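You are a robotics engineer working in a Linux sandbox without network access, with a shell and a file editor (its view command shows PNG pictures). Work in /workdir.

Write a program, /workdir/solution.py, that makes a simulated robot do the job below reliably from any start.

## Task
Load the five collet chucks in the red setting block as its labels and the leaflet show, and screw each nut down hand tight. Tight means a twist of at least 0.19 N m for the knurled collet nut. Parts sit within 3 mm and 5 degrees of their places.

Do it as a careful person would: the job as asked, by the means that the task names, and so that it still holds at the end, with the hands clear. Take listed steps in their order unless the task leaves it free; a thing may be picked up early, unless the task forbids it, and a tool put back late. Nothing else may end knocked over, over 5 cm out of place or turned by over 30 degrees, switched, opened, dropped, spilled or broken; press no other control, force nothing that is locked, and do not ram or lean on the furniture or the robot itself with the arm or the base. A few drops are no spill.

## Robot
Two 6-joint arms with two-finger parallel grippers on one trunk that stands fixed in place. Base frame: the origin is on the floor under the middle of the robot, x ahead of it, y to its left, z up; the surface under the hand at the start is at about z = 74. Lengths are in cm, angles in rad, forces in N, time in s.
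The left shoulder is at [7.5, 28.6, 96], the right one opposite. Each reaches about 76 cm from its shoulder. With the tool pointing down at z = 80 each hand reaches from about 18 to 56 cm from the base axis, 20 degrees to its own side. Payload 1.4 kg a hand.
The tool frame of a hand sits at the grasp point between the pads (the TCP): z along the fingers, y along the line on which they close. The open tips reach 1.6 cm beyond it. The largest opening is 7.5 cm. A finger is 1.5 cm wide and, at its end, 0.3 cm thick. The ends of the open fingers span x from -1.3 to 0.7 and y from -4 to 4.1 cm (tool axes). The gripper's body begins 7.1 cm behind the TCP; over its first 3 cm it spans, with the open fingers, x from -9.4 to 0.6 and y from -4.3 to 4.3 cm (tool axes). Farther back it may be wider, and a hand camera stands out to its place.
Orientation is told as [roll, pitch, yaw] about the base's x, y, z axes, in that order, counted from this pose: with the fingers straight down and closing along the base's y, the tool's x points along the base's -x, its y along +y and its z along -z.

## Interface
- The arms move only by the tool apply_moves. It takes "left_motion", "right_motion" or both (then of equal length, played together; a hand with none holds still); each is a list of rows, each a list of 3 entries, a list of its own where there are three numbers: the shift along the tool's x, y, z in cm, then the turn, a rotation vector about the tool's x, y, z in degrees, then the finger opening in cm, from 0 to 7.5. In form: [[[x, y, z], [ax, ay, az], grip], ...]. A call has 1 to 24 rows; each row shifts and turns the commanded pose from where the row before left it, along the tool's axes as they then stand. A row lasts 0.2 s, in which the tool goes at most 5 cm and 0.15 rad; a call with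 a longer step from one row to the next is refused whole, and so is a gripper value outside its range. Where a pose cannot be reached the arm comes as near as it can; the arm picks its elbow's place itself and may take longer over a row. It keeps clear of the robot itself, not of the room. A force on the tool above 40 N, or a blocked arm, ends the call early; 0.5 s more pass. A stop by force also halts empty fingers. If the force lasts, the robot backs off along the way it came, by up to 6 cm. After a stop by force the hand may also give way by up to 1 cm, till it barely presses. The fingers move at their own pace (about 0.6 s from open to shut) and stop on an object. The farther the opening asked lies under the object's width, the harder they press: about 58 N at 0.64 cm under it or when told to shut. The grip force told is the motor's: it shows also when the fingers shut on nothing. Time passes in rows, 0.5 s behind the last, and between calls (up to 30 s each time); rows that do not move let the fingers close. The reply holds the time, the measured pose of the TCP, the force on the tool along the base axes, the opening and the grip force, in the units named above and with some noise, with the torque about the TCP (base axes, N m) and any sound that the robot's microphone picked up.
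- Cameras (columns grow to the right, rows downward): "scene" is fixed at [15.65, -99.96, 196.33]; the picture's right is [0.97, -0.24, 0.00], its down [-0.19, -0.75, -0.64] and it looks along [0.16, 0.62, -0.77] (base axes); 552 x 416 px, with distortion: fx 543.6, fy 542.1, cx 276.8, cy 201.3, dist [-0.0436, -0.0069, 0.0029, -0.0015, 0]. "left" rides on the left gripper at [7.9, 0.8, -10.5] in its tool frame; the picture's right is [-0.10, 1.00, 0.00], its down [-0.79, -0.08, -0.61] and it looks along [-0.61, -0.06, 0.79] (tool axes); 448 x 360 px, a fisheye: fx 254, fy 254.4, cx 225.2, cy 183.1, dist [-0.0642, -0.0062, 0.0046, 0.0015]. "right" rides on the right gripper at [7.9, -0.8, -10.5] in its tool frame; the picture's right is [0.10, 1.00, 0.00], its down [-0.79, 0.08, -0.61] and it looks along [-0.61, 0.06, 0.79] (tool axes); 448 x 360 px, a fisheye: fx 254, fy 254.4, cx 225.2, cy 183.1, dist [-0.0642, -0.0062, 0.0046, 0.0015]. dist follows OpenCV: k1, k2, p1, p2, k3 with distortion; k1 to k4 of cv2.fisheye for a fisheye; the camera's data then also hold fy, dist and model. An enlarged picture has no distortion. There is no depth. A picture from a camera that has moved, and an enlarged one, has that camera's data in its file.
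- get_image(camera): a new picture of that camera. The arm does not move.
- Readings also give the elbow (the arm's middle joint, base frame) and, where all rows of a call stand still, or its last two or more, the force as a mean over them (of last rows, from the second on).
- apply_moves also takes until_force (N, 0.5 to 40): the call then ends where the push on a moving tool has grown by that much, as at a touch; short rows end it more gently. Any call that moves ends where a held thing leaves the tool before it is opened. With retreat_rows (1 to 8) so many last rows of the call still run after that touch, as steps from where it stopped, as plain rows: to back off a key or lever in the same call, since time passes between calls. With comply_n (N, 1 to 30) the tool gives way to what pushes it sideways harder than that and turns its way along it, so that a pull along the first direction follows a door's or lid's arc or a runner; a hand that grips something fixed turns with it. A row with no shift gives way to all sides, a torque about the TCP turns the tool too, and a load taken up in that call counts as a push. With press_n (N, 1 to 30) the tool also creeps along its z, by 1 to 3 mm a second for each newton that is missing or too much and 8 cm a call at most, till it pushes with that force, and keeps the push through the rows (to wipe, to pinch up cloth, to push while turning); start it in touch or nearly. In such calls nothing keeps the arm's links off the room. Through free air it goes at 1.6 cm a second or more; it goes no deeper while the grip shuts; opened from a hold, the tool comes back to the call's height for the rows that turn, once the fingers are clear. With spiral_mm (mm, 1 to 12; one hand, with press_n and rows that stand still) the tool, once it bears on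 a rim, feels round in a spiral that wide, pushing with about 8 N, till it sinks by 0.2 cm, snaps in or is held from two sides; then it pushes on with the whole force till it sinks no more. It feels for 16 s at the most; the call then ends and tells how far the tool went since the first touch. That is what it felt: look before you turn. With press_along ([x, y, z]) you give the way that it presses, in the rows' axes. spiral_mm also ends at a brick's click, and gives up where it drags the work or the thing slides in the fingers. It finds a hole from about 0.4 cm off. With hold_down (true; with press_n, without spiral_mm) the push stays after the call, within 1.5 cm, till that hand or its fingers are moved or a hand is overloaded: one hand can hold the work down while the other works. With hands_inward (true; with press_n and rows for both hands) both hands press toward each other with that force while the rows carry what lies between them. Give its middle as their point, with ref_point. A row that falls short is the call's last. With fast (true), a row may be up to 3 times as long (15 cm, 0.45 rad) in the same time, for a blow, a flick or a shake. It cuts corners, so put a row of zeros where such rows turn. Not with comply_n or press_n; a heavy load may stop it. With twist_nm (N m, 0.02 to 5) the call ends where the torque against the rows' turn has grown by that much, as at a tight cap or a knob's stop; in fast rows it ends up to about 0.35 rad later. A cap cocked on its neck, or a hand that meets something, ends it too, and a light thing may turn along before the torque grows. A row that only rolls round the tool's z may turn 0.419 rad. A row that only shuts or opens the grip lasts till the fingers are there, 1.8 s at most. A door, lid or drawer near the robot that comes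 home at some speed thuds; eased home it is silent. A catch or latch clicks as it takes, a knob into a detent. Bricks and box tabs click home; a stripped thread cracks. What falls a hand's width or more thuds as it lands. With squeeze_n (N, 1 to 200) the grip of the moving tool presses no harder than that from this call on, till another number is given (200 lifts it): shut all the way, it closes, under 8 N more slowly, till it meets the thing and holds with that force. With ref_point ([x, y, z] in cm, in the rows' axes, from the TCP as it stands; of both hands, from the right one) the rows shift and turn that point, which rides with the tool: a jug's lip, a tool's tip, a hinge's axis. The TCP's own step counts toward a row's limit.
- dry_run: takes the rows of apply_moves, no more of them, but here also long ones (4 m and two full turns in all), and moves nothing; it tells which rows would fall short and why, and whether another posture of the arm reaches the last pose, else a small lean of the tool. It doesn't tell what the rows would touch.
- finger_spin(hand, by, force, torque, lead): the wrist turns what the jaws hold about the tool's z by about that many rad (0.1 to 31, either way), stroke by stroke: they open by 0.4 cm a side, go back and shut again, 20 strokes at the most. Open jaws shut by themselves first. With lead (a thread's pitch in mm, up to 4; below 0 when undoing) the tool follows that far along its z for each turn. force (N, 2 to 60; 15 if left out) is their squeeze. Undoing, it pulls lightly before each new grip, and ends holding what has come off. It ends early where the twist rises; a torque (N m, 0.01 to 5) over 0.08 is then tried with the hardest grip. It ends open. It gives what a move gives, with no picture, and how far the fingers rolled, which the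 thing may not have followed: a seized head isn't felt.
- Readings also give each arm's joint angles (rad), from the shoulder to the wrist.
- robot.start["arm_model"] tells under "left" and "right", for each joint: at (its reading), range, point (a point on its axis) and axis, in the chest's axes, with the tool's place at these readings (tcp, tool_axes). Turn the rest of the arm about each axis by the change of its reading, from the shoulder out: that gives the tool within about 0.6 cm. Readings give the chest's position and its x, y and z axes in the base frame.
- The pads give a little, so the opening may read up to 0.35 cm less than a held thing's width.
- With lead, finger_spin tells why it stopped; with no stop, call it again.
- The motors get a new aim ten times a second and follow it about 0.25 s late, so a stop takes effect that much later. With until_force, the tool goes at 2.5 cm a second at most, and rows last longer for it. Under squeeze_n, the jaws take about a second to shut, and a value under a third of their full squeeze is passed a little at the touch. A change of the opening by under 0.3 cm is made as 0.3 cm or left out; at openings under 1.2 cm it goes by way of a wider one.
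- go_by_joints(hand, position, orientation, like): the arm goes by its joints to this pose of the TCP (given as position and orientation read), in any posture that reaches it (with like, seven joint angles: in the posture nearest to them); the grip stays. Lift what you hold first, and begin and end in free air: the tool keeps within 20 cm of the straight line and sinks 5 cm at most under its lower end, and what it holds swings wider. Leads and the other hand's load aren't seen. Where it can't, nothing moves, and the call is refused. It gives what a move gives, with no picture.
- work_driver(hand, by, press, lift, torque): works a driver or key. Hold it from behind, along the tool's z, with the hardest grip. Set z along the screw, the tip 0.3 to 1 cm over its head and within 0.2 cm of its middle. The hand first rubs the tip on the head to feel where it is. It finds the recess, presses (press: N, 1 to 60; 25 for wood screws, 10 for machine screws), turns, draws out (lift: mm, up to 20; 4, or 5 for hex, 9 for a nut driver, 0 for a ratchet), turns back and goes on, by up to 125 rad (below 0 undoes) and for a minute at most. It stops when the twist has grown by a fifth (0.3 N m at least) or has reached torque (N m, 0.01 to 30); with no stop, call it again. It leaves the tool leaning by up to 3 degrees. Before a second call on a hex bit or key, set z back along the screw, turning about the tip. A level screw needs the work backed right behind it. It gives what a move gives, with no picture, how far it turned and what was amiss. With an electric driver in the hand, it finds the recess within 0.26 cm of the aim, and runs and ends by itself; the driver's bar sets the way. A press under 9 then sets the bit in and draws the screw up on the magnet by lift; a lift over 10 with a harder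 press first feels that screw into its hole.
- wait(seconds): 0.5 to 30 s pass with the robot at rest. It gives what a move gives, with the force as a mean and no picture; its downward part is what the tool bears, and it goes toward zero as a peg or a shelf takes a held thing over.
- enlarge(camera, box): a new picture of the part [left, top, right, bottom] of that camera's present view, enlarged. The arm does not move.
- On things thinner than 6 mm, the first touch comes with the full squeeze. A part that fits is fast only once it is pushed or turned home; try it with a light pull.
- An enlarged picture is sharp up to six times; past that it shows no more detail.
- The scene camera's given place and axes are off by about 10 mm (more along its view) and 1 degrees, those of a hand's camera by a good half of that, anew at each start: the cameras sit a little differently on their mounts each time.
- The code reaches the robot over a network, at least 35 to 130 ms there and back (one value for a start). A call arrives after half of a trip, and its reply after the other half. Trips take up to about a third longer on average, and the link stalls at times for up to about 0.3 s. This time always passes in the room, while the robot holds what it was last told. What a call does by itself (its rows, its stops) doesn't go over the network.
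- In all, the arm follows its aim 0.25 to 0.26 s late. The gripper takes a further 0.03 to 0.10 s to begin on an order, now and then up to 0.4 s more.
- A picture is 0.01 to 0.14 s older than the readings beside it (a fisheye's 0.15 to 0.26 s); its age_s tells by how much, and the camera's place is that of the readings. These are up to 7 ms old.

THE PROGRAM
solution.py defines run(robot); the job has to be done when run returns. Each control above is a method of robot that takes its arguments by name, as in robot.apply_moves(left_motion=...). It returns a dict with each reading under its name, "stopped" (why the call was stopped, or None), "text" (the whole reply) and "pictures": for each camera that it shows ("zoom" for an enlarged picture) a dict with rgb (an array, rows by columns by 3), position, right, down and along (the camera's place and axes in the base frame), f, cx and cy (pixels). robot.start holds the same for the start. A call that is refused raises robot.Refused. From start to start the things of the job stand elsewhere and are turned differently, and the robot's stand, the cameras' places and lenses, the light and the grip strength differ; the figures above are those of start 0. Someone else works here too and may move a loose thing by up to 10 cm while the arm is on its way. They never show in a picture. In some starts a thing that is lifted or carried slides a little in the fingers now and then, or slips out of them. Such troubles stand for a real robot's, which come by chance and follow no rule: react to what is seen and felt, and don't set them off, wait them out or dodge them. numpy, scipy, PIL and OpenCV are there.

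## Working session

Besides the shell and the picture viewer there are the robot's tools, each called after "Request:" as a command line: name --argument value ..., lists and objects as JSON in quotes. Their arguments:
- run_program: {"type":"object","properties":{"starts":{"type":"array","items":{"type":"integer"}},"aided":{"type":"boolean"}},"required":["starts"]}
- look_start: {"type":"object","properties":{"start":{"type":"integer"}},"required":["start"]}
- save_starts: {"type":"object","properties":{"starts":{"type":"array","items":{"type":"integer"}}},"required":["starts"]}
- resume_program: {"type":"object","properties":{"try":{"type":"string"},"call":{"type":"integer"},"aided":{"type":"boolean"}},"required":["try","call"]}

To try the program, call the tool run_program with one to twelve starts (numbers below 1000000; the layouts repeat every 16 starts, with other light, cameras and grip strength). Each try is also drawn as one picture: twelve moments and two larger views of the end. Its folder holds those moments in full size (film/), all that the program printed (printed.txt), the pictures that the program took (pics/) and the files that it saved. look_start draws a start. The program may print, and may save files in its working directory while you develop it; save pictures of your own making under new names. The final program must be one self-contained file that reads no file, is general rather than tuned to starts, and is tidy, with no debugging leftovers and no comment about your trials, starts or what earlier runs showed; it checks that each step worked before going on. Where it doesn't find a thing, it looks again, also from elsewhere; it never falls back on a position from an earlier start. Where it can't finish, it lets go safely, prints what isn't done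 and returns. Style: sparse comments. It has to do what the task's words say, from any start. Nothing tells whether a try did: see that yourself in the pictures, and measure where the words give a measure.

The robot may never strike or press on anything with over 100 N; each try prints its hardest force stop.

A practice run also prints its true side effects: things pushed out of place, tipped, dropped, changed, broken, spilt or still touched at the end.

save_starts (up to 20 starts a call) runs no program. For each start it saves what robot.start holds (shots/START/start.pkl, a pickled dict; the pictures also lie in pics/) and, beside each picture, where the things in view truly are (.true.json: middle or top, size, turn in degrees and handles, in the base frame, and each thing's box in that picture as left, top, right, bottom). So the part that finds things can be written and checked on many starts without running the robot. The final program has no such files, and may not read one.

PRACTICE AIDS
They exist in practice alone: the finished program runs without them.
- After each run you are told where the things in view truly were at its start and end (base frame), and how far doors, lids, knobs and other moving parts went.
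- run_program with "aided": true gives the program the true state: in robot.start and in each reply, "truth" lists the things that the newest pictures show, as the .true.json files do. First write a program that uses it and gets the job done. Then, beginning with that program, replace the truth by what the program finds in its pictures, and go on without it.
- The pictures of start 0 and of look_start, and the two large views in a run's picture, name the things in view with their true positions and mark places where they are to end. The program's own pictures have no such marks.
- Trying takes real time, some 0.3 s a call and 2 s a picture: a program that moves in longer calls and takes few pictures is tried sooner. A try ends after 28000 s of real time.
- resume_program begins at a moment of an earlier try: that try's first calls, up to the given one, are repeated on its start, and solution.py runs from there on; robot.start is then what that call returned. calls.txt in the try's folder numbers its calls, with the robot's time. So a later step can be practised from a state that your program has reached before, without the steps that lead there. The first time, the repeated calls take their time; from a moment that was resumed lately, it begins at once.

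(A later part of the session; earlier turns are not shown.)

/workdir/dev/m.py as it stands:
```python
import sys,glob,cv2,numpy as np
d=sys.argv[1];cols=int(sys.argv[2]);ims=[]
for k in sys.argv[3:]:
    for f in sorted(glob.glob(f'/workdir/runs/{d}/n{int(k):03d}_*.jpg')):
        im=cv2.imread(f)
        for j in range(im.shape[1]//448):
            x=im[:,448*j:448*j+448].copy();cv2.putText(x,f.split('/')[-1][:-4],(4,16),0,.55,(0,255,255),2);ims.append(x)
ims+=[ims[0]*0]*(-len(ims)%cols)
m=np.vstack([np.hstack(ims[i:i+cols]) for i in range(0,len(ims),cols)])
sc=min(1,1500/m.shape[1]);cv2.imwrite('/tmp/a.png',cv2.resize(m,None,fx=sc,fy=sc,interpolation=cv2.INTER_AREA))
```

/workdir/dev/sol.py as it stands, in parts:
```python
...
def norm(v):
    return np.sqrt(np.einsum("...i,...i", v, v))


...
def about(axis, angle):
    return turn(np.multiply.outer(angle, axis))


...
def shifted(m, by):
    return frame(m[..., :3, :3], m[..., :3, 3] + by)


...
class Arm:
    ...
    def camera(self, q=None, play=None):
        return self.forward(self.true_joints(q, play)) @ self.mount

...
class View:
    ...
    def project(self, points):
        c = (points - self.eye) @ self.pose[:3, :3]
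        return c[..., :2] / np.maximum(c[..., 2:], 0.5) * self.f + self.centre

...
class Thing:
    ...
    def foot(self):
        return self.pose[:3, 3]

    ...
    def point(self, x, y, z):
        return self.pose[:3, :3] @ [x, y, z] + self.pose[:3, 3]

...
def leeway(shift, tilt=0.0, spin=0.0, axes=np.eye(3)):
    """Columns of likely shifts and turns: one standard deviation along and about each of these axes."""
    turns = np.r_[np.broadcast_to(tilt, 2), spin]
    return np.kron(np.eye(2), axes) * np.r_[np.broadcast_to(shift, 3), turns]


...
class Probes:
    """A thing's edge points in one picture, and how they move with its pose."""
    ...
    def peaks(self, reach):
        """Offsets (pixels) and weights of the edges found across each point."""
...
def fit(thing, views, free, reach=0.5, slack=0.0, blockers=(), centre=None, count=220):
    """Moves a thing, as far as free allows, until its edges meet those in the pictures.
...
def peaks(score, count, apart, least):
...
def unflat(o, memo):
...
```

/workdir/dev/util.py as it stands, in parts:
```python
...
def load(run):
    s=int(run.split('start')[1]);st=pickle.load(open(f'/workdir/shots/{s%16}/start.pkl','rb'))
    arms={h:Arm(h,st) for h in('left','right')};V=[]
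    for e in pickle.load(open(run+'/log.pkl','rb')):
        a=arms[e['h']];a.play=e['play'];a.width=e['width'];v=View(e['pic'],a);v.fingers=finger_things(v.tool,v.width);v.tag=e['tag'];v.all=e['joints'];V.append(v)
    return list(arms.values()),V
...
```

```bash
cd /workdir/dev; awk -F'[][ ]' '$2>=560 && $2<=650' ../runs/024_start55/log.txt | cut -c1-170;  awk -F'[][ ]' '$2>=713 && $2<=800' ../runs/024_start54/log.txt | cut -c1-170
```

```text
[560 t813 r1368 c72] n121_locate 0.79 0.77 [ 0.01 -0.    0.01] [-0.    0.01  1.  ] (0.77 0.53)
[560 t813 r1368 c72] SAVED 
[560 t813 r1369 c73] MOVE cutter12@[ 54.  -38.9  78.6] right 0.28 to 12 [ 56.17 -17.64  85.  ] 5.60 30.00
[562 t818 r1373 c73] n122_pregrasp 0.69 [-0.15 -0.3   0.03]
[564 t819 r1376 c73] n123_pregrasp 0.71 [ 0.06 -0.06 -0.01]
[568 t824 r1379 c73] closed 1.08 1.20 [ 0.05 -0.08  0.15  0.    0.   -0.  ]
[570 t829 r1386 c73] watch 30.69 15.45
[572 t829 r1388 c73] n124_guide 0.69
[572 t829 r1388 c74] n125_hold 0.80 [-0.33  0.36  0.01] [ 0.29  0.18 -0.  ]
[575 t833 r1393 c74] steer 2 [-0.09  0.07 -0.26] [ 0.49 -0.52  0.  ]
[577 t833 r1395 c74] n126_guide 0.63
[577 t833 r1395 c74] n127_hold 0.84 [ 0.05 -0.    0.02] [ 0.04 -0.29 -0.  ]
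[579 t836 r1398 c74] steer 1 [0.3  0.15 0.61] [-0.29  1.42  0.  ]
[582 t837 r1403 c74] n128_guide 0.66
[582 t837 r1403 c74] n129_hold 0.79 [ 0.    0.03 -0.  ] [-0.23 -0.01 -0.01]
[585 t841 r1407 c74] steer 2 [ 0.   -0.02  0.16] [0.33 0.08 0.  ]
[587 t841 r1410 c74] n130_guide 0.65
[587 t841 r1410 c74] n131_hold 0.84 [-0.02  0.01  0.  ] [ 0.18  0.02 -0.  ]
[589 t844 r1414 c74] steer 1 [0.21 0.01 0.56] [-0.08  1.27  0.  ]
[592 t846 r1419 c74] n132_guide 0.68
[592 t846 r1419 c74] n133_hold 0.81 [ 0.04 -0.05  0.04] [-0.3   0.14  0.  ]
[595 t849 r1423 c74] steer 2 [0.06 0.04 0.07] [0.59 0.16 0.  ]
[597 t849 r1425 c74] n134_guide 0.64
[597 t849 r1425 c74] n135_hold 0.86 [-0.    0.03  0.01] [ 0.19 -0.23 -0.  ]
[599 t852 r1429 c74] steer 1 [0.13 0.06 0.59] [0.08 1.16 0.  ]
[602 t854 r1433 c75] n136_guide 0.66
[602 t854 r1434 c75] n137_hold 0.82 [ 0.01 -0.03 -0.01] [-0.14  0.19 -0.  ]
[603 t856 r1435 c75] steer 0 [-0.04 -0.    0.09] [0.57 0.29 0.  ]
[605 t856 r1438 c75] n138_guide 0.63
[605 t856 r1438 c75] n139_hold 0.87 [-0.02  0.01 -0.03] [ 0.27  0.06 -0.  ]
[607 t858 r1441 c75] steer 1 [0.25 0.05 0.57] [0.1  1.55 0.  ]
[608 t860 r1443 c75] TROUBLE the cutter does not go in
[608 t860 r1443 c75] SAVED 
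[609 t861 r1444 c75] ASIDE cutter12@[ 55.9 -17.8  94.9] None [ 53.96 -39.3   74.46] 0.14
[612 t871 r1454 c75] watch 26.94 9.69
[614 t871 r1457 c75] n140_guide 0.78
[614 t871 r1457 c76] n141_hold 0.83 [-0.02  0.09 -0.09] [ 0.38 -0.14  0.01]
[615 t873 r1458 c76] steer 0 [0.03 0.05 0.17] [-0.02  0.07 -0.  ]
[617 t873 r1461 c76] n142_guide 0.79
[617 t873 r1462 c77] n143_hold 0.80 [ 0.15 -0.34 -0.1 ] [ 0.25 -0.21  0.01]
[620 t878 r1467 c77] steer 2 [0.15 0.04 0.11] [-0.39  0.23 -0.  ]
[622 t878 r1470 c77] n144_guide 0.79
[622 t878 r1471 c79] n145_hold 0.82 [-0.12  0.34  0.09] [-0.06  0.09 -0.03]
[624 t882 r1475 c79] steer 1 [-0.    0.04 -0.19] [-0.27  0.12 -0.  ]
[626 t882 r1478 c79] n146_guide 0.82
[626 t882 r1480 c80] n147_hold 0.92 [-0.02 -0.25 -0.04] [ 0.03  0.23 -0.  ]
[629 t886 r1485 c80] steer 2 [0.06 0.03 0.21] [-0.25 -0.1  -0.  ]
[631 t886 r1487 c81] n148_guide 0.82
[631 t886 r1487 c81] n149_hold 0.84 [ 0.07 -0.08  0.02] [-0.37 -0.38 -0.  ]
[634 t889 r1490 c81] steer 2 [-0.05  0.04 -0.13] [ 0.    0.12 -0.  ]
[636 t891 r1492 c81] steer 1 [-0.    0.03 -0.1 ] [ 0.05  0.56 -0.01]
[637 t892 r1494 c81] steer 0 [0.07 0.02 0.03] [ 0.05  0.53 -0.01]
[643 t896 r1501 c81] n150_locate 0.76 0.64 [ 0.01 -0.01  0.03] [-0.01  0.    1.  ] (0.64 0.36 0.23)
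[643 t896 r1501 c81] SAVED 
[643 t896 r1501 c81] MOVE cutter12@[ 54.  -39.2  78.6] right 0.28 to 12 [ 56.17 -17.64  85.  ] 5.60 30.00
[645 t898 r1504 c82] n151_pregrasp 0.54 [-0.09  0.05 -0.  ]
[648 t901 r1508 c82] n152_pregrasp 0.58 [-0.12 -0.02 -0.05]
[713 t1074 r1699 c92] n136_locate 0.81 0.87 [0.06 0.01 0.06] [-0. -0.  1.] (0.87 0.33 0.26)
[713 t1074 r1699 c92] SAVED 
[713 t1074 r1699 c92] SAVED 
[713 t1074 r1700 c93] MOVE cutter12@[ 55.  -36.2  78.6] right 0.28 to 12 [ 56.28 -17.73  85.  ] 5.60 30.00
[715 t1080 r1705 c93] n137_pregrasp 0.65 [-0.09 -0.06  0.03]
[718 t1082 r1709 c93] n138_pregrasp 0.77 [-0.05 -0.11  0.03]
[722 t1088 r1714 c93] closed 1.08 1.20 [0.03 0.05 0.22 0.   0.   0.  ]
[724 t1093 r1721 c93] watch 25.83 13.50
[726 t1093 r1725 c93] n139_guide 0.62
[726 t1093 r1727 c95] n140_hold 0.65 [ 0.05  0.05 -0.21] [ 2.05  0.03 -0.01]
[729 t1098 r1734 c95] steer 2 [-0.12  0.14 -0.18] [-0.05 -0.8   0.  ]
[731 t1098 r1737 c95] n141_guide 0.58
[731 t1098 r1739 c97] n142_hold 0.58 [-0.08  0.1  -0.03] [ 0.5  -0.04  0.  ]
[734 t1102 r1745 c97] steer 2 [-0.08 -0.01 -0.04] [-0.11  0.12  0.  ]
[736 t1102 r1748 c97] n143_guide 0.55
[736 t1102 r1749 c99] n144_hold 0.66 [-0.61  0.4   0.1 ] [ 0.26 -0.8   0.01]
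[738 t1107 r1755 c99] steer 1 [-0.02 -0.05 -0.04] [ 0.13 -0.21  0.  ]
[740 t1107 r1758 c99] n145_guide 0.57
[740 t1107 r1760 c100] n146_hold 0.76 [ 0.3  -0.24  0.11] [-2.2   0.69  0.06]
[743 t1112 r1766 c100] steer 2 [ 0.07 -0.12 -0.12] [ 0.43 -0.08  0.  ]
[745 t1112 r1770 c101] n147_guide 0.55
[745 t1112 r1771 c102] n148_hold 0.65 [-0.29  0.26 -0.19] [ 1.28 -0.34 -0.  ]
[748 t1117 r1778 c102] steer 2 [-0.04 -0.05  0.05] [0.23 0.09 0.  ]
[750 t1119 r1782 c102] steer 1 [0.26 0.15 0.36] [0.02 1.24 0.  ]
[753 t1121 r1788 c102] n149_guide 0.60
[753 t1121 r1789 c104] n150_hold 0.65 [ 0.66 -0.53 -0.  ] [ 0.8   0.74 -0.03]
[756 t1126 r1796 c104] steer 2 [0.01 0.   0.05] [-0.12 -0.07  0.  ]
[758 t1126 r1799 c104] n151_guide 0.55
[758 t1126 r1801 c105] n152_hold 0.67 [-0.56  0.37 -0.  ] [-1.25 -0.36 -0.03]
[760 t1130 r1807 c106] steer 1 [ 0.01 -0.01 -0.  ] [-0.22 -0.23  0.  ]
[762 t1130 r1809 c106] n153_guide 0.58
[762 t1130 r1811 c107] n154_hold 0.62 [-0.04  0.02 -1.57] [-1.7   0.51 -0.01]
[764 t1134 r1816 c107] steer 1 [-0.01 -0.02 -0.02] [ 0.2  -0.48  0.  ]
[766 t1134 r1819 c107] n155_guide 0.57
[766 t1134 r1820 c109] n156_hold 0.55 [-0.11  0.11 -0.37] [ 1.65 -0.68  0.04]
[769 t1140 r1828 c109] steer 2 [0.08 0.1  0.39] [-0.44 -0.12  0.  ]
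[771 t1140 r1831 c109] n157_guide 0.60
[771 t1140 r1832 c110] n158_hold 0.49 [ 0.05 -0.14 -0.07] [-1.54  0.4   0.01]
[774 t1145 r1837 c110] steer 2 [ 0.01  0.01 -0.12] [-0.32  0.08  0.  ]
[775 t1146 r1839 c110] steer 0 [0.01 0.02 0.05] [-0.31 -0.02  0.  ]
[776 t1147 r1840 c110] steer 0 [-0.03 -0.    0.02] [-0.37  0.15  0.  ]
[778 t1150 r1844 c110] steer 1 [ 0.15 -0.06  0.69] [-0.36  0.65  0.  ]
[781 t1154 r1849 c110] SAVED 
[783 t1154 r1852 c111] n159_locate 0.60 0.21 [ 0.01 -0.05 -0.1 ] [-0.  0.  1.] (0.21 0.15)
[784 t1158 r1856 c111] watch 20.60 6.14
[786 t1158 r1859 c111] n160_locate 0.82 0.22 [-0.02 -0.   -0.04] [-0.    0.01  1.  ] (0.22 0.12)
[787 t1164 r1864 c111] watch 20.94 35.15
[789 t1164 r1866 c111] n161_locate 0.74 0.25 [ 0.16 -0.02  0.02] [-0.01  0.01  1.  ] (0.25 0.13)
[789 t1164 r1866 c111] TROUBLE the cutter is not in its seat
[789 t1164 r1866 c111] SAVED 
[790 t1169 r1871 c112] watch 25.65 31.37
[792 t1174 r1877 c112] watch 32.85 45.19
[794 t1176 r1880 c112] watch 28.90 38.53
[795 t1176 r1883 c112] n162_inspect [ 56.28 -17.73  76.  ] (cutter12@[43.6 -3.  74.6]) (0.79) () ()
[795 t1176 r1883 c112] SAVED 
[795 t1176 r1884 c113] MOVE cutter10@[ 54.9 -28.2  78.4] right 0.28 to 10 [ 56.26 -11.33  85.  ] 5.60 30.00
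[799 t1187 r1895 c113] n163_pregrasp 0.84 [-0.09 -0.06  0.02]
```

```bash
cd /workdir/dev; python3 m.py 024_start54 2 140 144 146 150 152 154 156 158
```

```text
(no output)
```

View /tmp/a.png

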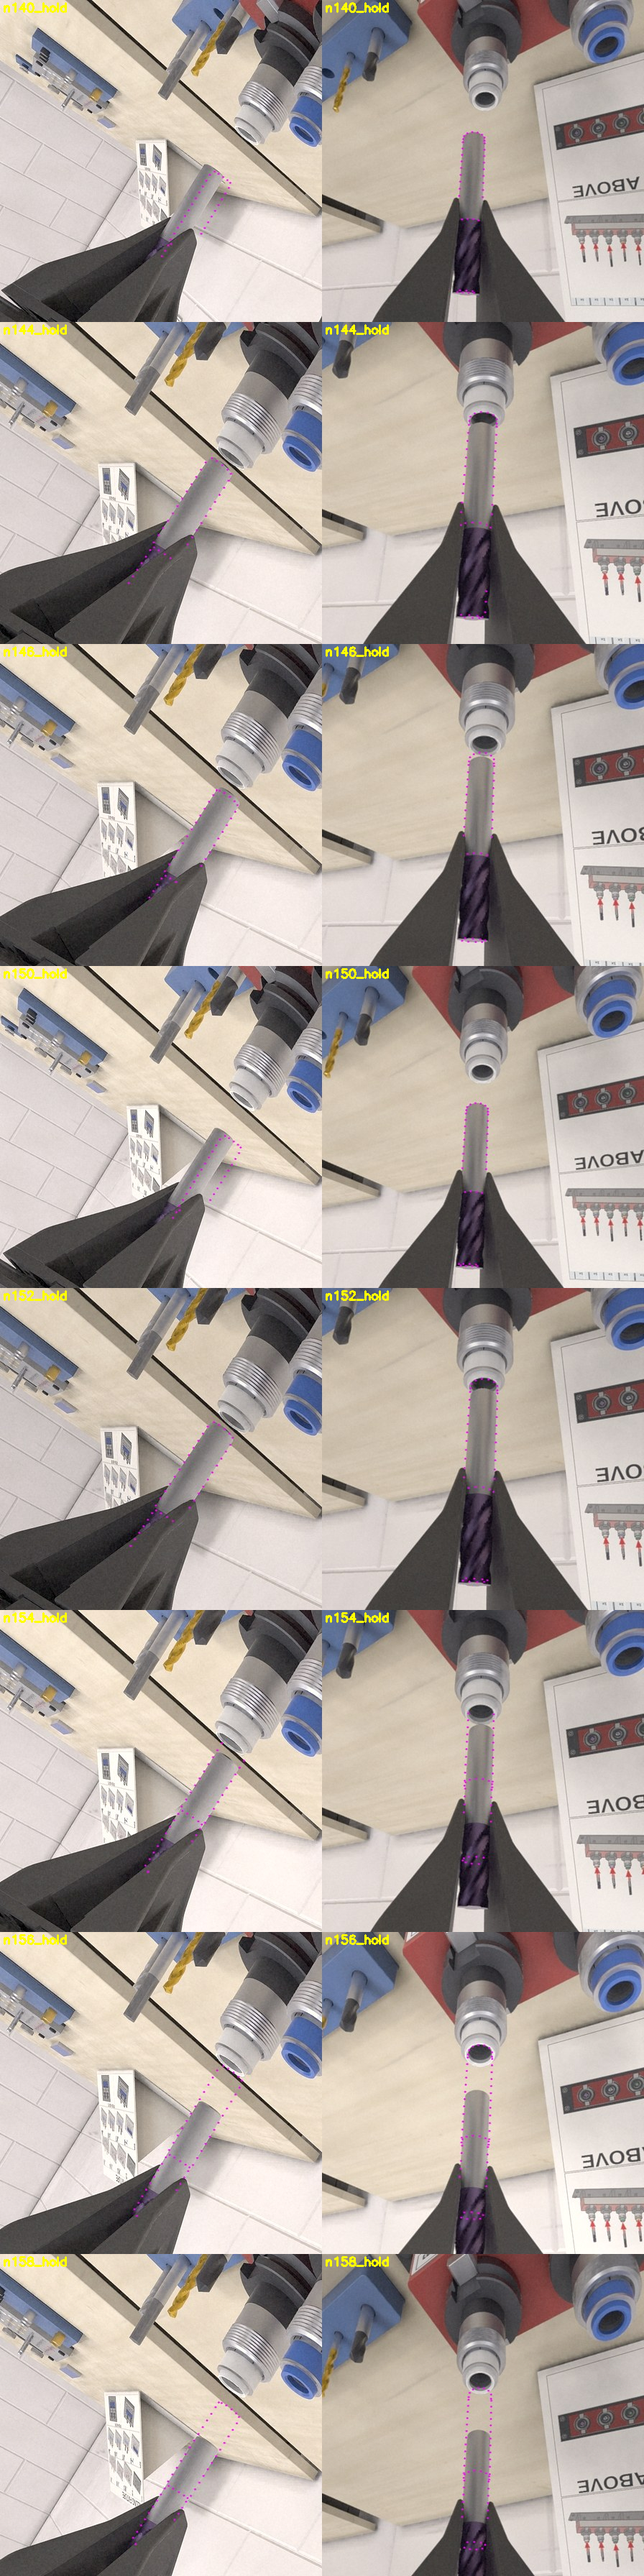

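```bash
cd /workdir/dev; cat > q3.py <<'E'
from util import *
run=sys.argv[1];ims=[]
for n in map(int,sys.argv[2:]):
    f=glob.glob(f'/workdir/runs/{run}/n{n:03d}_*.pkl')[0]
    views,th,al=unflat(pickle.load(open(f,'rb')),{})
    p=th[0]
    for v in views:
        pr=Probes(p,v,p.middle,al,220);o,w,_=pr.peaks(.1)
        good=(w*np.exp(-.5*(o/pr.scale/.03)**2)).max(1)
        im=cv2.resize(v.rgb,None,fx=3,fy=3,interpolation=cv2.INTER_CUBIC)
        for u,g in zip(pr.uv,good): cv2.circle(im,tuple(np.int32(u*3+1)),2,(0,255,0) if g>.25 else (255,0,0),-1)
        c=np.clip(np.int32(v.project(p.point(0,0,2.5))*3),300,448*3-300);ims.append(im[c[1]-300:c[1]+300,c[0]-300:c[0]+300])
        print(n,len(pr.uv),np.minimum(good/.35,1).mean().round(2),round(pr.scale,1))
cv2.imwrite('/tmp/a.png',np.vstack([np.hstack(ims[i:i+2]) for i in range(0,len(ims),2)])[...,::-1])
E
python3 q3.py 024_start54 144 152
```

```text
Traceback (most recent call last):
  File "/workdir/dev/q3.py", line 2, in <module>
    run=sys.argv[1];ims=[]
        ^^^
NameError: name 'sys' is not defined. Did you forget to import 'sys'?
```

View /tmp/a.png

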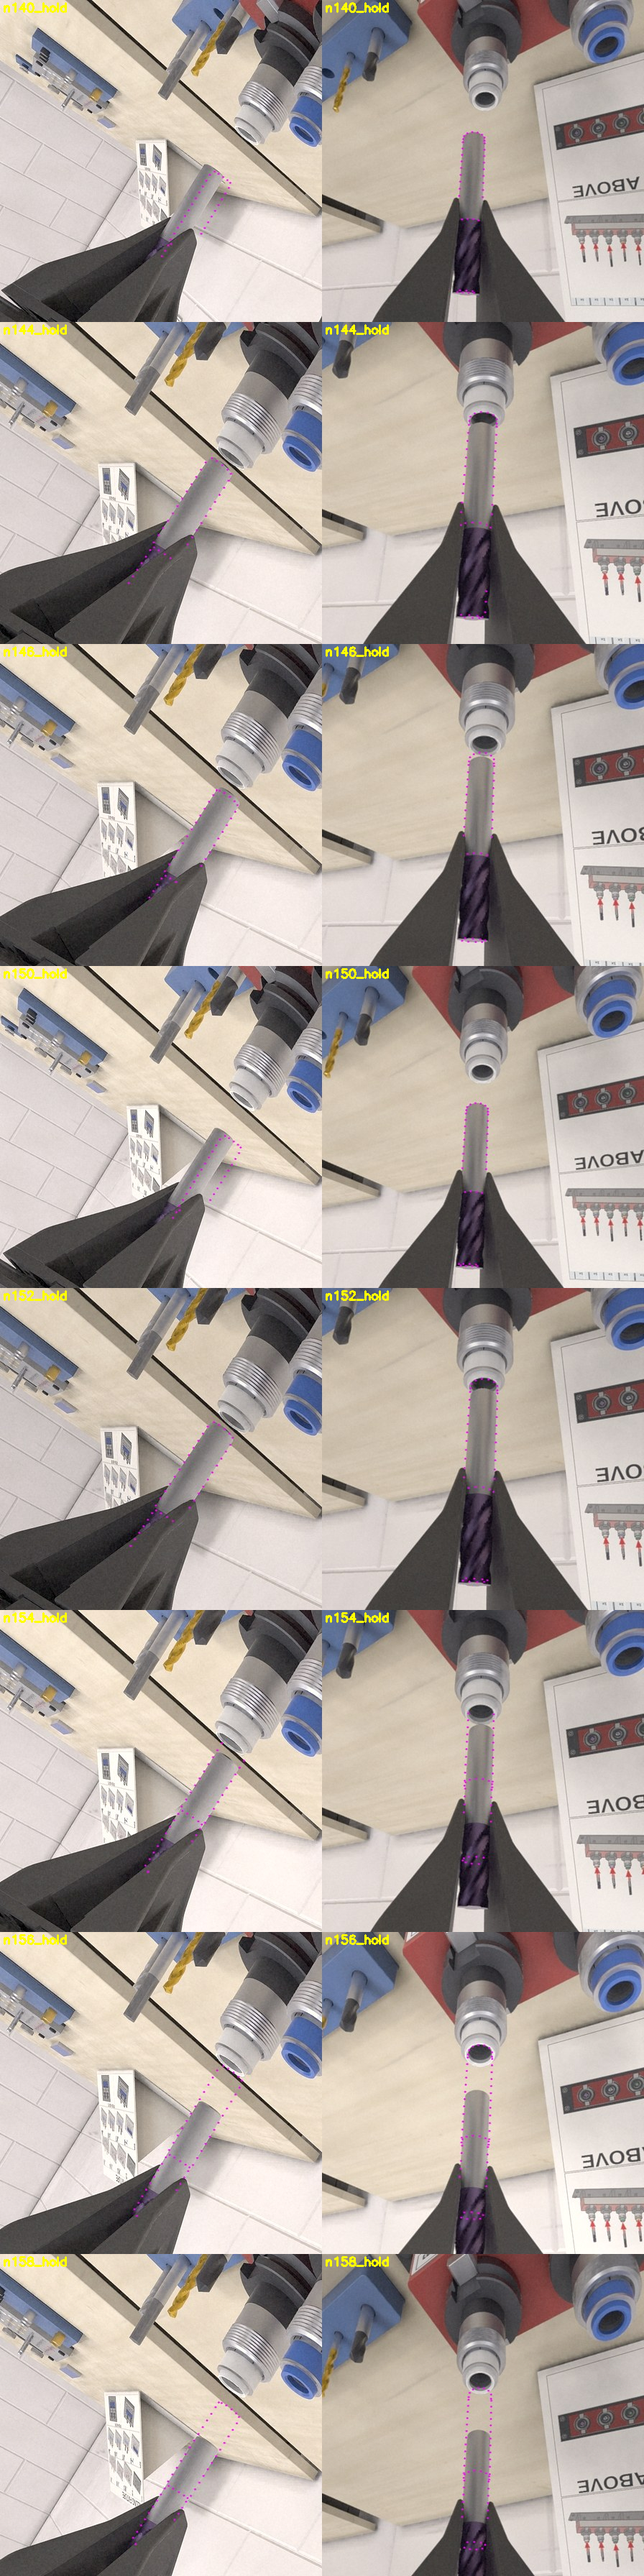

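```bash
cd /workdir/dev; echo "import sys" >> util.py; python3 q3.py 024_start54 144 152
```

```text
144 61 0.79 29.3
144 72 0.8 35.4
152 61 0.81 29.2
152 69 0.82 35.1
```

View /tmp/a.png

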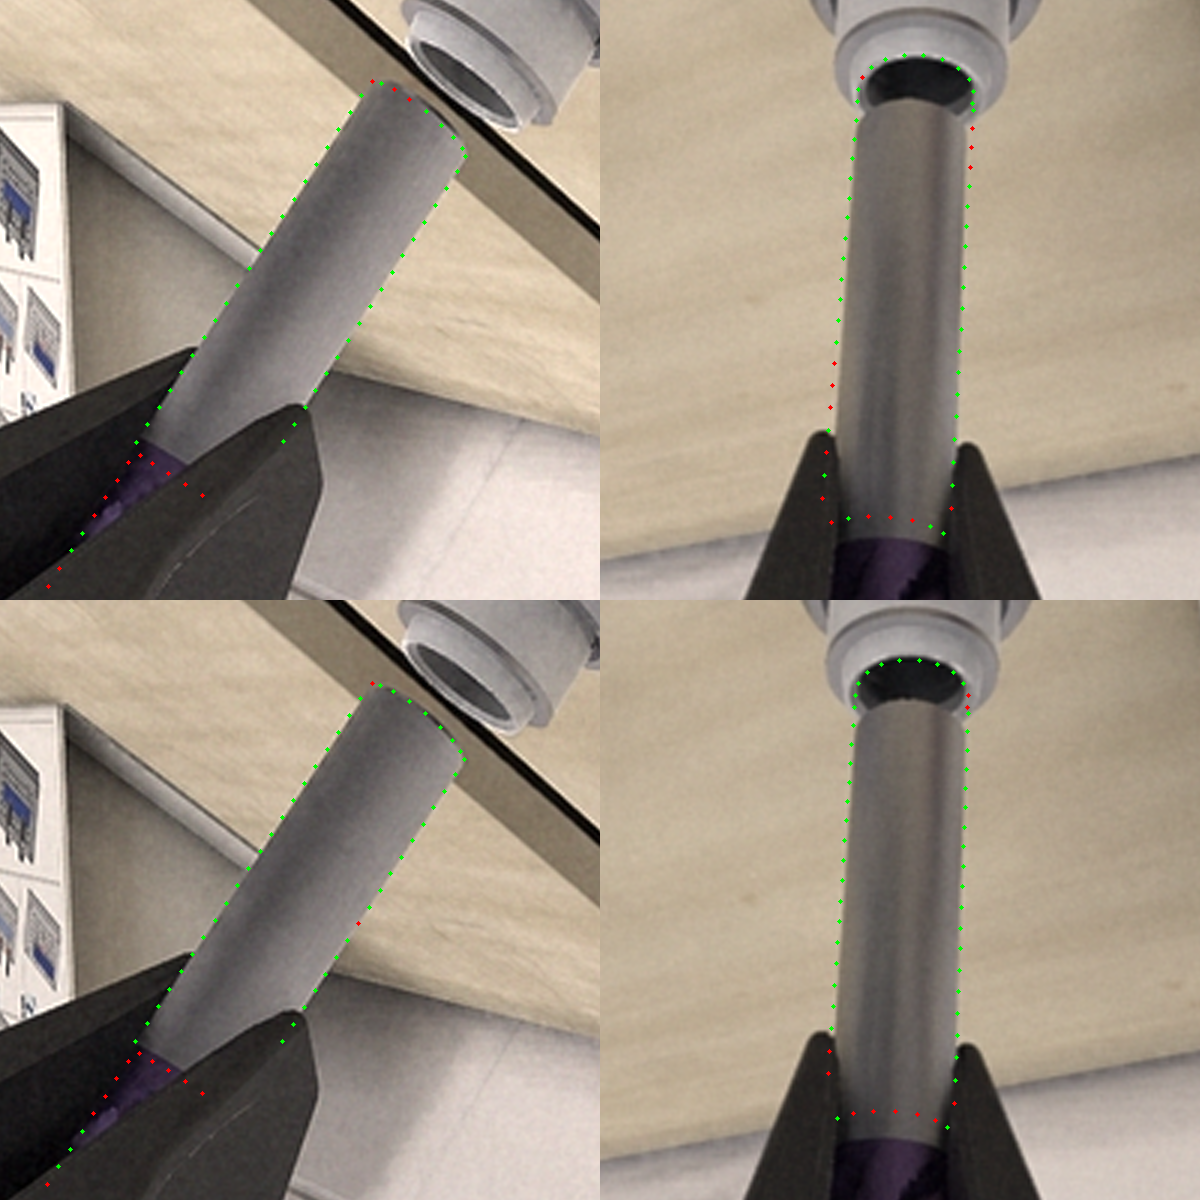

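```bash
cd /workdir/dev; cat > q3.py <<'E'
from util import *
run=sys.argv[1];ims=[]
for n in map(int,sys.argv[2:]):
    f=glob.glob(f'/workdir/runs/{run}/n{n:03d}_*.pkl')[0]
    views,th,al=unflat(pickle.load(open(f,'rb')),{})
    p=th[0]
    for v in views:
        im=cv2.resize(v.rgb,None,fx=3,fy=3,interpolation=cv2.INTER_CUBIC)
        for t in [p]+[t for t in al if t.kind=='chuck' and norm(t.foot[:2]-p.foot[:2])<1 and t is not p]:
            pr=Probes(t,v,t.middle,al,220);o,w,_=pr.peaks(.1)
            good=(w*np.exp(-.5*(o/pr.scale/.03)**2)).max(1)
            for u,g in zip(pr.uv,good): cv2.circle(im,tuple(np.int32(u*3+1)),2,(0,255,0) if g>.25 else (255,0,0),-1)
            print(n,t.kind,len(pr.uv),np.minimum(good/.35,1).mean().round(2),round(pr.scale,1),v.eye-v.arm.camera(v.joints,v.play)[:3,3],t.foot)
        c=np.clip(np.int32(v.project(p.point(0,0,2.5))*3),225,448*3-225);ims.append(im[c[1]-225:c[1]+225,c[0]-225:c[0]+225])
cv2.imwrite('/tmp/a.png',np.vstack([np.hstack(ims[i:i+2]) for i in range(0,len(ims),2)])[...,::-1])
E
python3 q3.py 024_start54 143 151; grep -n "locate" ../runs/024_start54/log.txt | grep -n -B1 -A1 "n1[0-3]" | cut -c1-150 | tail -8; grep "collet12" ../runs/024_start54/log.txt | cut -c1-150
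```

```text
143 collet 134 0.5 28.0 [-0.01 -0.01 -0.05] [ 56.28 -17.73  85.  ]
143 chuck 62 0.38 27.7 [-0.01 -0.01 -0.05] [ 56.28 -17.73  74.75]
143 collet 134 0.85 28.9 [ 0.01  0.1  -0.13] [ 56.28 -17.73  85.  ]
143 chuck 80 0.73 25.7 [ 0.01  0.1  -0.13] [ 56.28 -17.73  74.75]
151 collet 134 0.48 27.9 [ 0.05  0.05 -0.01] [ 56.28 -17.73  85.  ]
151 chuck 60 0.35 27.6 [ 0.05  0.05 -0.01] [ 56.28 -17.73  74.75]
151 collet 140 0.83 28.8 [ 0.02  0.11 -0.12] [ 56.28 -17.73  85.  ]
151 chuck 80 0.71 25.6 [ 0.02  0.11 -0.12] [ 56.28 -17.73  74.75]
19-188:[556 t900 r1426 c82] n092_locate 0.85 0.88 [-0.04 -0.    0.03] [0.01 0.   1.  ] (0.88 0.40 0.39)
20:206:[592 t947 r1488 c86] n101_locate 0.50 0.55 [0.03 0.06 0.3 ] [-0.01 -0.01  1.  ] (0.55 0.38 0.29)
21:233:[637 t996 r1568 c88] n116_locate 0.81 0.91 [-0.01  0.03  0.05] [ 0.01 -0.01  1.  ] (0.91 0.38 0.29)
22:271:[713 t1074 r1699 c92] n136_locate 0.81 0.87 [0.06 0.01 0.06] [-0. -0.  1.] (0.87 0.33 0.26)
23-314:[783 t1154 r1852 c111] n159_locate 0.60 0.21 [ 0.01 -0.05 -0.1 ] [-0.  0.  1.] (0.21 0.15)
[37 t39 r183 c25] found (cutter9@[ 55.  -40.2  79.7] cutter10@[ 54.9 -28.2  78.4] cutter8@[ 55.1 -44.3  78. ] cutter6@[ 54.9 -32.2  79.1] cutter12@[ 5
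[494 t821 r1325 c79] MOVE collet12@[45.1 -4.3 75.9] right 0.53 to 12 [ 56.28 -17.73  85.  ] 3.36 20.00
```

View /tmp/a.png

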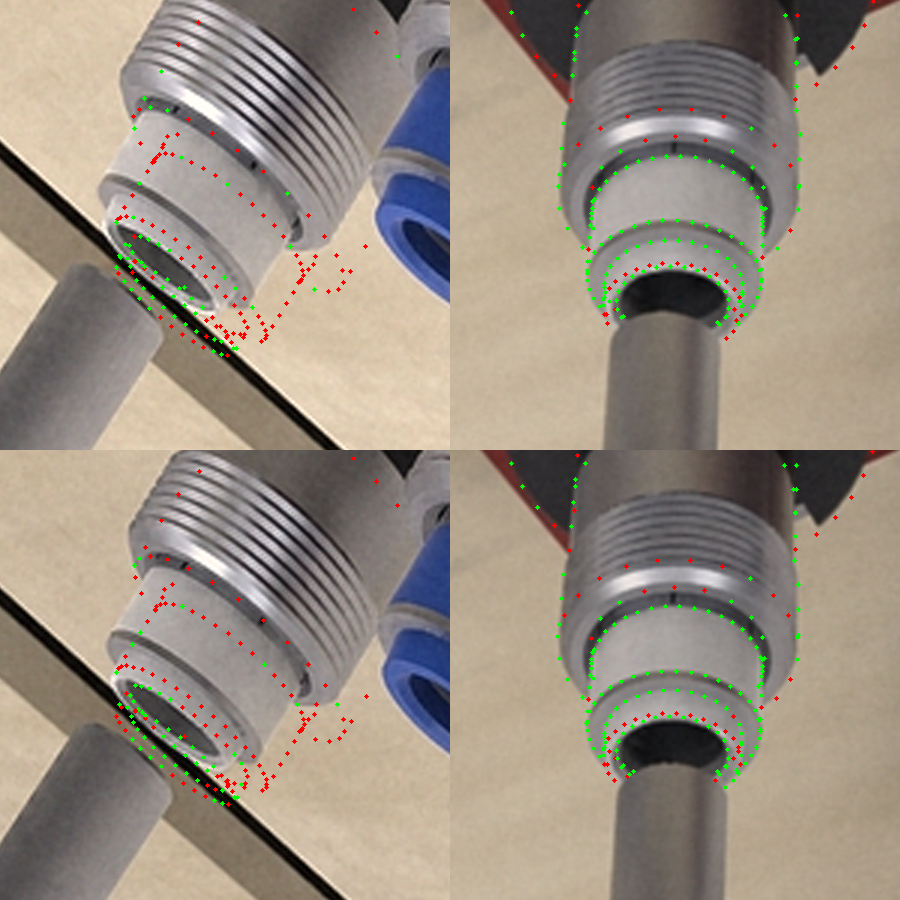

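```bash
cd /workdir/dev; cat > q4.py <<'E'
from util import *
import time,re
def ring(centre, radius, heights):
    return np.vstack([centre + radius * about(Z, np.arange(6) * np.pi / 3)[..., 0] + height * Z for height in heights])
NUDGES=np.vstack([np.zeros(3),ring(0,.4,[0]),ring(0,.75,[0])@about(Z,np.pi/6)])
def tries(thing,view,blockers):
    start,out=view.pose,[]
    for by in NUDGES:
        view.pose=shifted(start,start[:3,:3]@by)
        met=fit(thing,[view],leeway(0),.45,.25,blockers)
        out.append((met,*((view.eye-start[:3,3])@start[:3,:2])))
        if out[0][0]>.8: break
    view.pose=start
    return np.array(out)
if __name__=='__main__':
  res={}
  for run in sys.argv[2:]:
    for f in sorted(glob.glob(f'/workdir/runs/{run}/n*.pkl')):
        tag=f[:-4].split('_')[-1]
        if tag not in('guide','locate','surround'): continue
        views,th,al=unflat(pickle.load(open(f,'rb')),{})
        g=th[1] if tag=='locate' else th[0]
        for i,v in enumerate(views):
            v.pose=v.arm.camera(v.joints,v.play)
            res[f,i]=(g.kind,len(Probes(g,v,g.middle,al,220).uv),tries(g,v,al))
    pickle.dump(res,open(sys.argv[1],'wb'))
E
time (timeout 560 python3 q4.py /tmp/r1.pkl 024_start54 024_start55 024_start58 & timeout 560 python3 q4.py /tmp/r2.pkl 024_start79 024_start32 024_start61; wait)
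cat > q5.py <<'E'
from util import *
R={}
for f in sys.argv[1:]: R.update(pickle.load(open(f,'rb')))
print(len(R))
from collections import defaultdict
S=defaultdict(list)
for (f,i),(kind,n,t) in R.items():
    b=(t[:,0]-.05*norm(t[:,1:])).argmax();d=norm(t[b,1:]-t[0,1:])
    S[kind].append((t[0,0],norm(t[0,1:]),d>.12))
    if d>.12: print(f[18:-4],i,kind,n,t[0].round(2),t[b].round(2))
for k,v in S.items(): v=np.array(v);print(k,len(v),np.percentile(v[:,0],[5,25,50]),np.percentile(v[:,1],[50,90,99]),v[:,2].sum())
E
python3 q5.py /tmp/r1.pkl /tmp/r2.pkl | tail -120
```

```text
start58/n161_guide 0 stand 135 [ 0.25 -0.05 -0.12] [0.92 0.57 0.42]
start58/n163_guide 0 stand 138 [ 0.2   0.06 -0.07] [0.9  0.58 0.41]
start58/n165_guide 0 stand 138 [ 0.23  0.1  -0.15] [0.89 0.59 0.4 ]
start58/n167_guide 0 stand 135 [ 0.27 -0.19 -0.11] [0.88 0.58 0.41]
start58/n169_guide 0 stand 135 [ 0.21 -0.02 -0.15] [0.91 0.56 0.4 ]
start58/n171_guide 0 stand 134 [ 0.23 -0.03 -0.12] [0.9  0.56 0.39]
start58/n173_guide 0 stand 137 [ 0.27 -0.02 -0.14] [0.89 0.53 0.41]
start58/n175_guide 0 stand 137 [ 0.28 -0.07 -0.15] [0.9  0.5  0.41]
start58/n177_guide 0 stand 133 [0.24 0.17 0.03] [0.9  0.56 0.38]
start58/n179_guide 0 stand 134 [ 0.22 -0.01 -0.16] [0.9  0.55 0.39]
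start58/n181_guide 0 stand 134 [ 0.24 -0.09 -0.13] [0.89 0.51 0.39]
start58/n183_guide 0 stand 137 [ 0.22 -0.16 -0.09] [0.89 0.51 0.39]
start58/n185_guide 0 stand 134 [ 0.2   0.18 -0.02] [0.9  0.5  0.39]
start58/n187_guide 0 stand 135 [ 0.24 -0.05 -0.11] [0.91 0.49 0.4 ]
start58/n189_guide 0 stand 131 [ 0.22  0.13 -0.14] [0.89 0.51 0.38]
start58/n191_guide 0 stand 136 [ 0.21  0.03 -0.05] [0.9  0.5  0.39]
start58/n193_guide 0 stand 154 [ 0.24 -0.08 -0.07] [0.84 0.76 0.48]
start58/n195_guide 0 stand 155 [ 0.2  -0.26 -0.02] [0.89 0.73 0.35]
start58/n197_guide 0 stand 155 [ 0.22  0.03 -0.05] [0.89 0.71 0.36]
start58/n199_guide 0 stand 155 [ 0.24  0.05 -0.17] [0.87 0.71 0.37]
start58/n201_guide 0 stand 158 [ 0.19  0.11 -0.1 ] [0.86 0.7  0.39]
start58/n203_guide 0 stand 153 [ 0.18 -0.32  0.03] [0.9  0.71 0.38]
start58/n205_guide 0 stand 155 [ 0.17 -0.03 -0.07] [0.87 0.71 0.37]
start58/n207_guide 0 stand 156 [ 0.21 -0.08 -0.1 ] [0.88 0.73 0.36]
start58/n209_guide 0 stand 157 [ 0.24 -0.11 -0.18] [0.86 0.64 0.41]
start58/n211_guide 0 stand 152 [ 0.22 -0.01 -0.13] [0.87 0.67 0.38]
start58/n213_guide 0 stand 157 [ 0.2   0.17 -0.13] [0.86 0.64 0.39]
start58/n215_guide 0 stand 155 [ 0.25  0.08 -0.18] [0.88 0.63 0.39]
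start58/n217_guide 0 stand 156 [ 0.18  0.04 -0.1 ] [0.88 0.63 0.38]
start58/n219_guide 0 stand 157 [ 0.2   0.23 -0.08] [0.88 0.48 0.37]
start58/n221_guide 0 stand 153 [ 0.36  0.51 -0.02] [0.89 0.48 0.37]
start58/n223_guide 0 stand 155 [0.4  0.3  0.09] [0.87 0.48 0.36]
start58/n225_guide 0 stand 155 [ 0.2   0.02 -0.04] [0.89 0.45 0.39]
start58/n227_guide 0 stand 155 [ 0.33  0.47 -0.01] [0.87 0.43 0.38]
start58/n229_guide 0 stand 145 [0.23 0.19 0.52] [0.93 0.58 0.14]
start58/n231_guide 0 stand 168 [0.21 0.12 0.09] [0.75 0.57 0.22]
start58/n233_guide 0 stand 164 [0.19 0.07 0.11] [0.84 0.58 0.2 ]
start58/n235_guide 0 stand 154 [0.18 0.13 0.08] [0.86 0.56 0.22]
start58/n237_guide 0 stand 168 [ 0.17  0.09 -0.22] [0.84 0.56 0.24]
start58/n239_guide 0 stand 167 [0.22 0.08 0.01] [0.85 0.55 0.21]
start58/n241_guide 0 stand 153 [0.19 0.09 0.1 ] [0.87 0.57 0.23]
start58/n243_guide 0 stand 168 [0.19 0.08 0.03] [0.87 0.58 0.26]
start58/n245_guide 0 stand 154 [0.18 0.12 0.16] [0.88 0.57 0.24]
start58/n247_guide 0 stand 170 [0.21 0.12 0.1 ] [0.86 0.57 0.24]
start58/n249_guide 0 stand 165 [ 0.19  0.02 -0.12] [0.86 0.55 0.23]
start58/n251_guide 0 stand 166 [ 0.18  0.14 -0.  ] [0.85 0.56 0.25]
start58/n281_locate 0 chuck 44 [0.34 0.02 0.  ] [0.89 0.25 0.42]
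start58/n286_guide 1 cutter 58 [ 0.78  0.07 -0.07] [0.78 0.01 0.1 ]
start58/n305_guide 0 cutter 62 [0.74 0.02 0.02] [0.82 0.03 0.24]
start58/n343_guide 0 chuck 47 [ 0.59  0.05 -0.11] [0.66 0.15 0.06]
start58/n345_locate 0 chuck 29 [ 0.56  0.03 -0.04] [0.72 0.15 0.  ]
start79/n014_locate 1 block 288 [ 0.6  -0.15  0.14] [ 0.61 -0.01  0.03]
start79/n024_locate 1 block 183 [ 0.69  0.1  -0.07] [ 0.71 -0.07 -0.02]
start79/n034_locate 0 block 91 [ 0.63 -0.01 -0.14] [ 0.66  0.17 -0.39]
start79/n038_guide 0 block 262 [0.45 0.15 0.12] [ 0.51  0.43 -0.05]
start79/n042_locate 0 block 232 [ 0.53  0.25 -0.06] [ 0.57 -0.04 -0.18]
start79/n044_locate 0 block 90 [ 0.55  0.02 -0.15] [ 0.62 -0.02 -0.38]
start79/n045_surround 0 chuck 72 [ 0.56 -0.27  0.18] [ 0.65 -0.17 -1.1 ]
start79/n055_guide 0 block 214 [ 0.63  0.52 -0.15] [ 0.72  0.24 -0.26]
start79/n061_locate 0 block 156 [ 0.6   0.51 -0.16] [ 0.69  0.84 -0.31]
start79/n063_locate 0 block 126 [0.65 0.22 0.3 ] [ 0.66 -0.26 -0.41]
start79/n063_locate 1 block 201 [ 0.65  0.35 -0.02] [ 0.67  0.2  -0.08]
start79/n065_locate 0 block 126 [0.64 0.3  0.37] [ 0.69 -0.25 -0.37]
start79/n072_guide 1 block 214 [ 0.7  -0.15  0.22] [ 0.7  -0.07  0.09]
start79/n074_guide 1 block 228 [ 0.71 -0.15  0.22] [ 0.72 -0.06  0.09]
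start79/n076_locate 0 block 134 [ 0.54  0.01 -0.02] [ 0.68 -0.01 -0.26]
start79/n110_locate 0 chuck 55 [ 0.45 -0.08 -0.11] [ 0.57 -0.02 -0.24]
start79/n179_guide 0 collet 127 [ 0.5  -0.14 -0.13] [ 0.87 -0.04 -0.34]
start79/n238_guide 0 cutter 41 [ 0.65 -0.04  0.14] [ 0.76 -0.05 -0.14]
start32/n015_guide 1 block 283 [ 0.69 -0.2  -0.02] [ 0.78 -0.02 -0.05]
start32/n017_guide 0 block 65 [ 0.6   0.05 -0.26] [ 0.66  0.01 -0.48]
start32/n017_guide 1 block 281 [ 0.7  -0.25 -0.06] [ 0.75 -0.09 -0.1 ]
start32/n021_locate 0 block 88 [0.6  0.48 0.39] [0.67 0.11 0.24]
start32/n021_locate 1 block 210 [ 0.67 -0.14  0.02] [ 0.72  0.03 -0.11]
start32/n025_guide 0 block 157 [ 0.3  -0.19  0.16] [0.44 0.1  0.55]
start32/n027_guide 0 block 174 [0.32 0.48 0.12] [0.5  0.28 0.48]
start32/n029_guide 0 block 164 [ 0.38 -0.07  0.03] [0.6  0.21 0.31]
start32/n031_locate 0 block 105 [ 0.71 -0.09 -0.06] [ 0.72  0.09 -0.09]
start32/n033_locate 0 block 83 [0.64 0.49 0.31] [ 0.67  0.05 -0.36]
start32/n043_guide 0 block 139 [ 0.35 -0.29  0.28] [0.56 0.23 0.92]
start32/n047_guide 0 block 210 [ 0.38 -0.04  0.35] [0.73 0.3  0.72]
start32/n049_locate 0 block 203 [0.68 0.27 0.08] [0.71 0.72 0.18]
start32/n050_surround 0 chuck 113 [ 0.47  0.02 -0.2 ] [ 0.58  0.06 -0.35]
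start32/n060_locate 1 block 160 [ 0.63  0.1  -0.01] [ 0.71  0.71 -0.22]
start32/n062_locate 1 block 130 [ 0.67  0.23 -0.05] [0.71 0.23 0.5 ]
start32/n132_guide 1 collet 175 [0.66 0.07 0.02] [ 0.84  0.08 -0.15]
start32/n136_guide 1 collet 147 [0.63 0.1  0.02] [ 0.87  0.11 -0.16]
start32/n140_guide 1 collet 134 [0.63 0.07 0.01] [ 0.84  0.09 -0.18]
start32/n171_guide 0 cutter 66 [ 0.23 -0.02  0.07] [0.77 0.41 0.34]
start32/n171_guide 1 cutter 66 [ 0.47  0.02 -0.02] [ 0.67 -0.02  0.9 ]
start32/n173_guide 0 cutter 49 [ 0.69  0.39 -0.06] [0.78 0.23 0.35]
start32/n175_guide 1 cutter 43 [0.65 0.04 0.01] [ 0.75 -0.01  0.96]
start32/n199_locate 0 chuck 1 [ 0.04  0.09 -0.08] [ 0.12 -0.29 -0.42]
start32/n206_guide 1 cutter 55 [ 0.68  0.01 -0.04] [ 0.75 -0.03  0.81]
start61/n017_guide 1 block 222 [0.51 0.04 0.34] [ 0.7  -0.19  0.39]
start61/n019_guide 1 block 209 [0.48 0.11 0.3 ] [ 0.66 -0.16  0.33]
start61/n021_locate 1 block 195 [0.57 0.44 0.11] [ 0.69 -0.41  0.09]
start61/n032_guide 0 block 200 [ 0.43 -0.23  0.01] [ 0.46 -0.14 -0.36]
start61/n034_guide 0 block 193 [ 0.38 -0.24  0.04] [ 0.46 -0.14 -0.35]
start61/n051_locate 0 block 152 [ 0.58 -0.11 -0.07] [0.61 0.09 0.41]
start61/n053_locate 0 block 193 [0.67 0.01 0.02] [ 0.72  0.08 -0.11]
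start61/n058_guide 1 block 68 [ 0.42 -0.07  0.39] [0.73 0.17 0.5 ]
start61/n062_locate 1 block 71 [ 0.65 -0.05 -0.05] [0.84 0.41 0.28]
start61/n064_locate 0 block 157 [ 0.54 -0.11  0.06] [ 0.61 -0.   -0.07]
start61/n163_guide 0 cutter 62 [ 0.6  -0.19  0.09] [ 0.64 -0.2  -0.08]
start61/n178_guide 0 cutter 55 [ 0.32 -0.06 -0.1 ] [ 0.78 -0.31 -0.5 ]
start61/n180_guide 0 cutter 48 [ 0.31 -0.06 -0.09] [ 0.76 -0.35 -0.3 ]
start61/n182_guide 0 chuck 63 [ 0.5  -0.39  0.01] [ 0.66 -0.29 -0.29]
start61/n184_guide 0 chuck 43 [ 0.56 -0.32  0.04] [ 0.69 -0.23 -0.27]
start61/n188_guide 0 chuck 49 [ 0.54 -0.26 -0.11] [ 0.74 -0.24 -0.24]
start61/n192_locate 0 chuck 11 [0.33 0.36 0.07] [0.36 0.5  0.1 ]
start61/n195_guide 1 cutter 27 [ 0.74 -0.03  0.13] [0.79 0.27 0.45]
start61/n197_guide 1 cutter 27 [ 0.75 -0.08  0.13] [ 0.77 -0.34  0.22]
start61/n199_guide 1 cutter 20 [0.68 0.09 0.1 ] [ 0.78 -0.12  0.58]
start61/n234_surround 0 chuck 105 [ 0.4  -0.    0.06] [ 0.64  0.47 -0.34]
block 292 [0.35 0.55 0.65] [0.19 0.35 0.54] 83.0
chuck 583 [0.55 0.69 0.76] [0.18 0.32 0.48] 33.0
collet 378 [0.33 0.74 0.82] [0.14 0.26 0.34] 33.0
cutter 166 [0.63 0.71 0.76] [0.15 0.27 0.39] 21.0
stand 104 [0.18 0.22 0.72] [0.18 0.26 0.51] 51.0
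real	2m43.544s
user	4m34.940s
sys	0m34.242s
```

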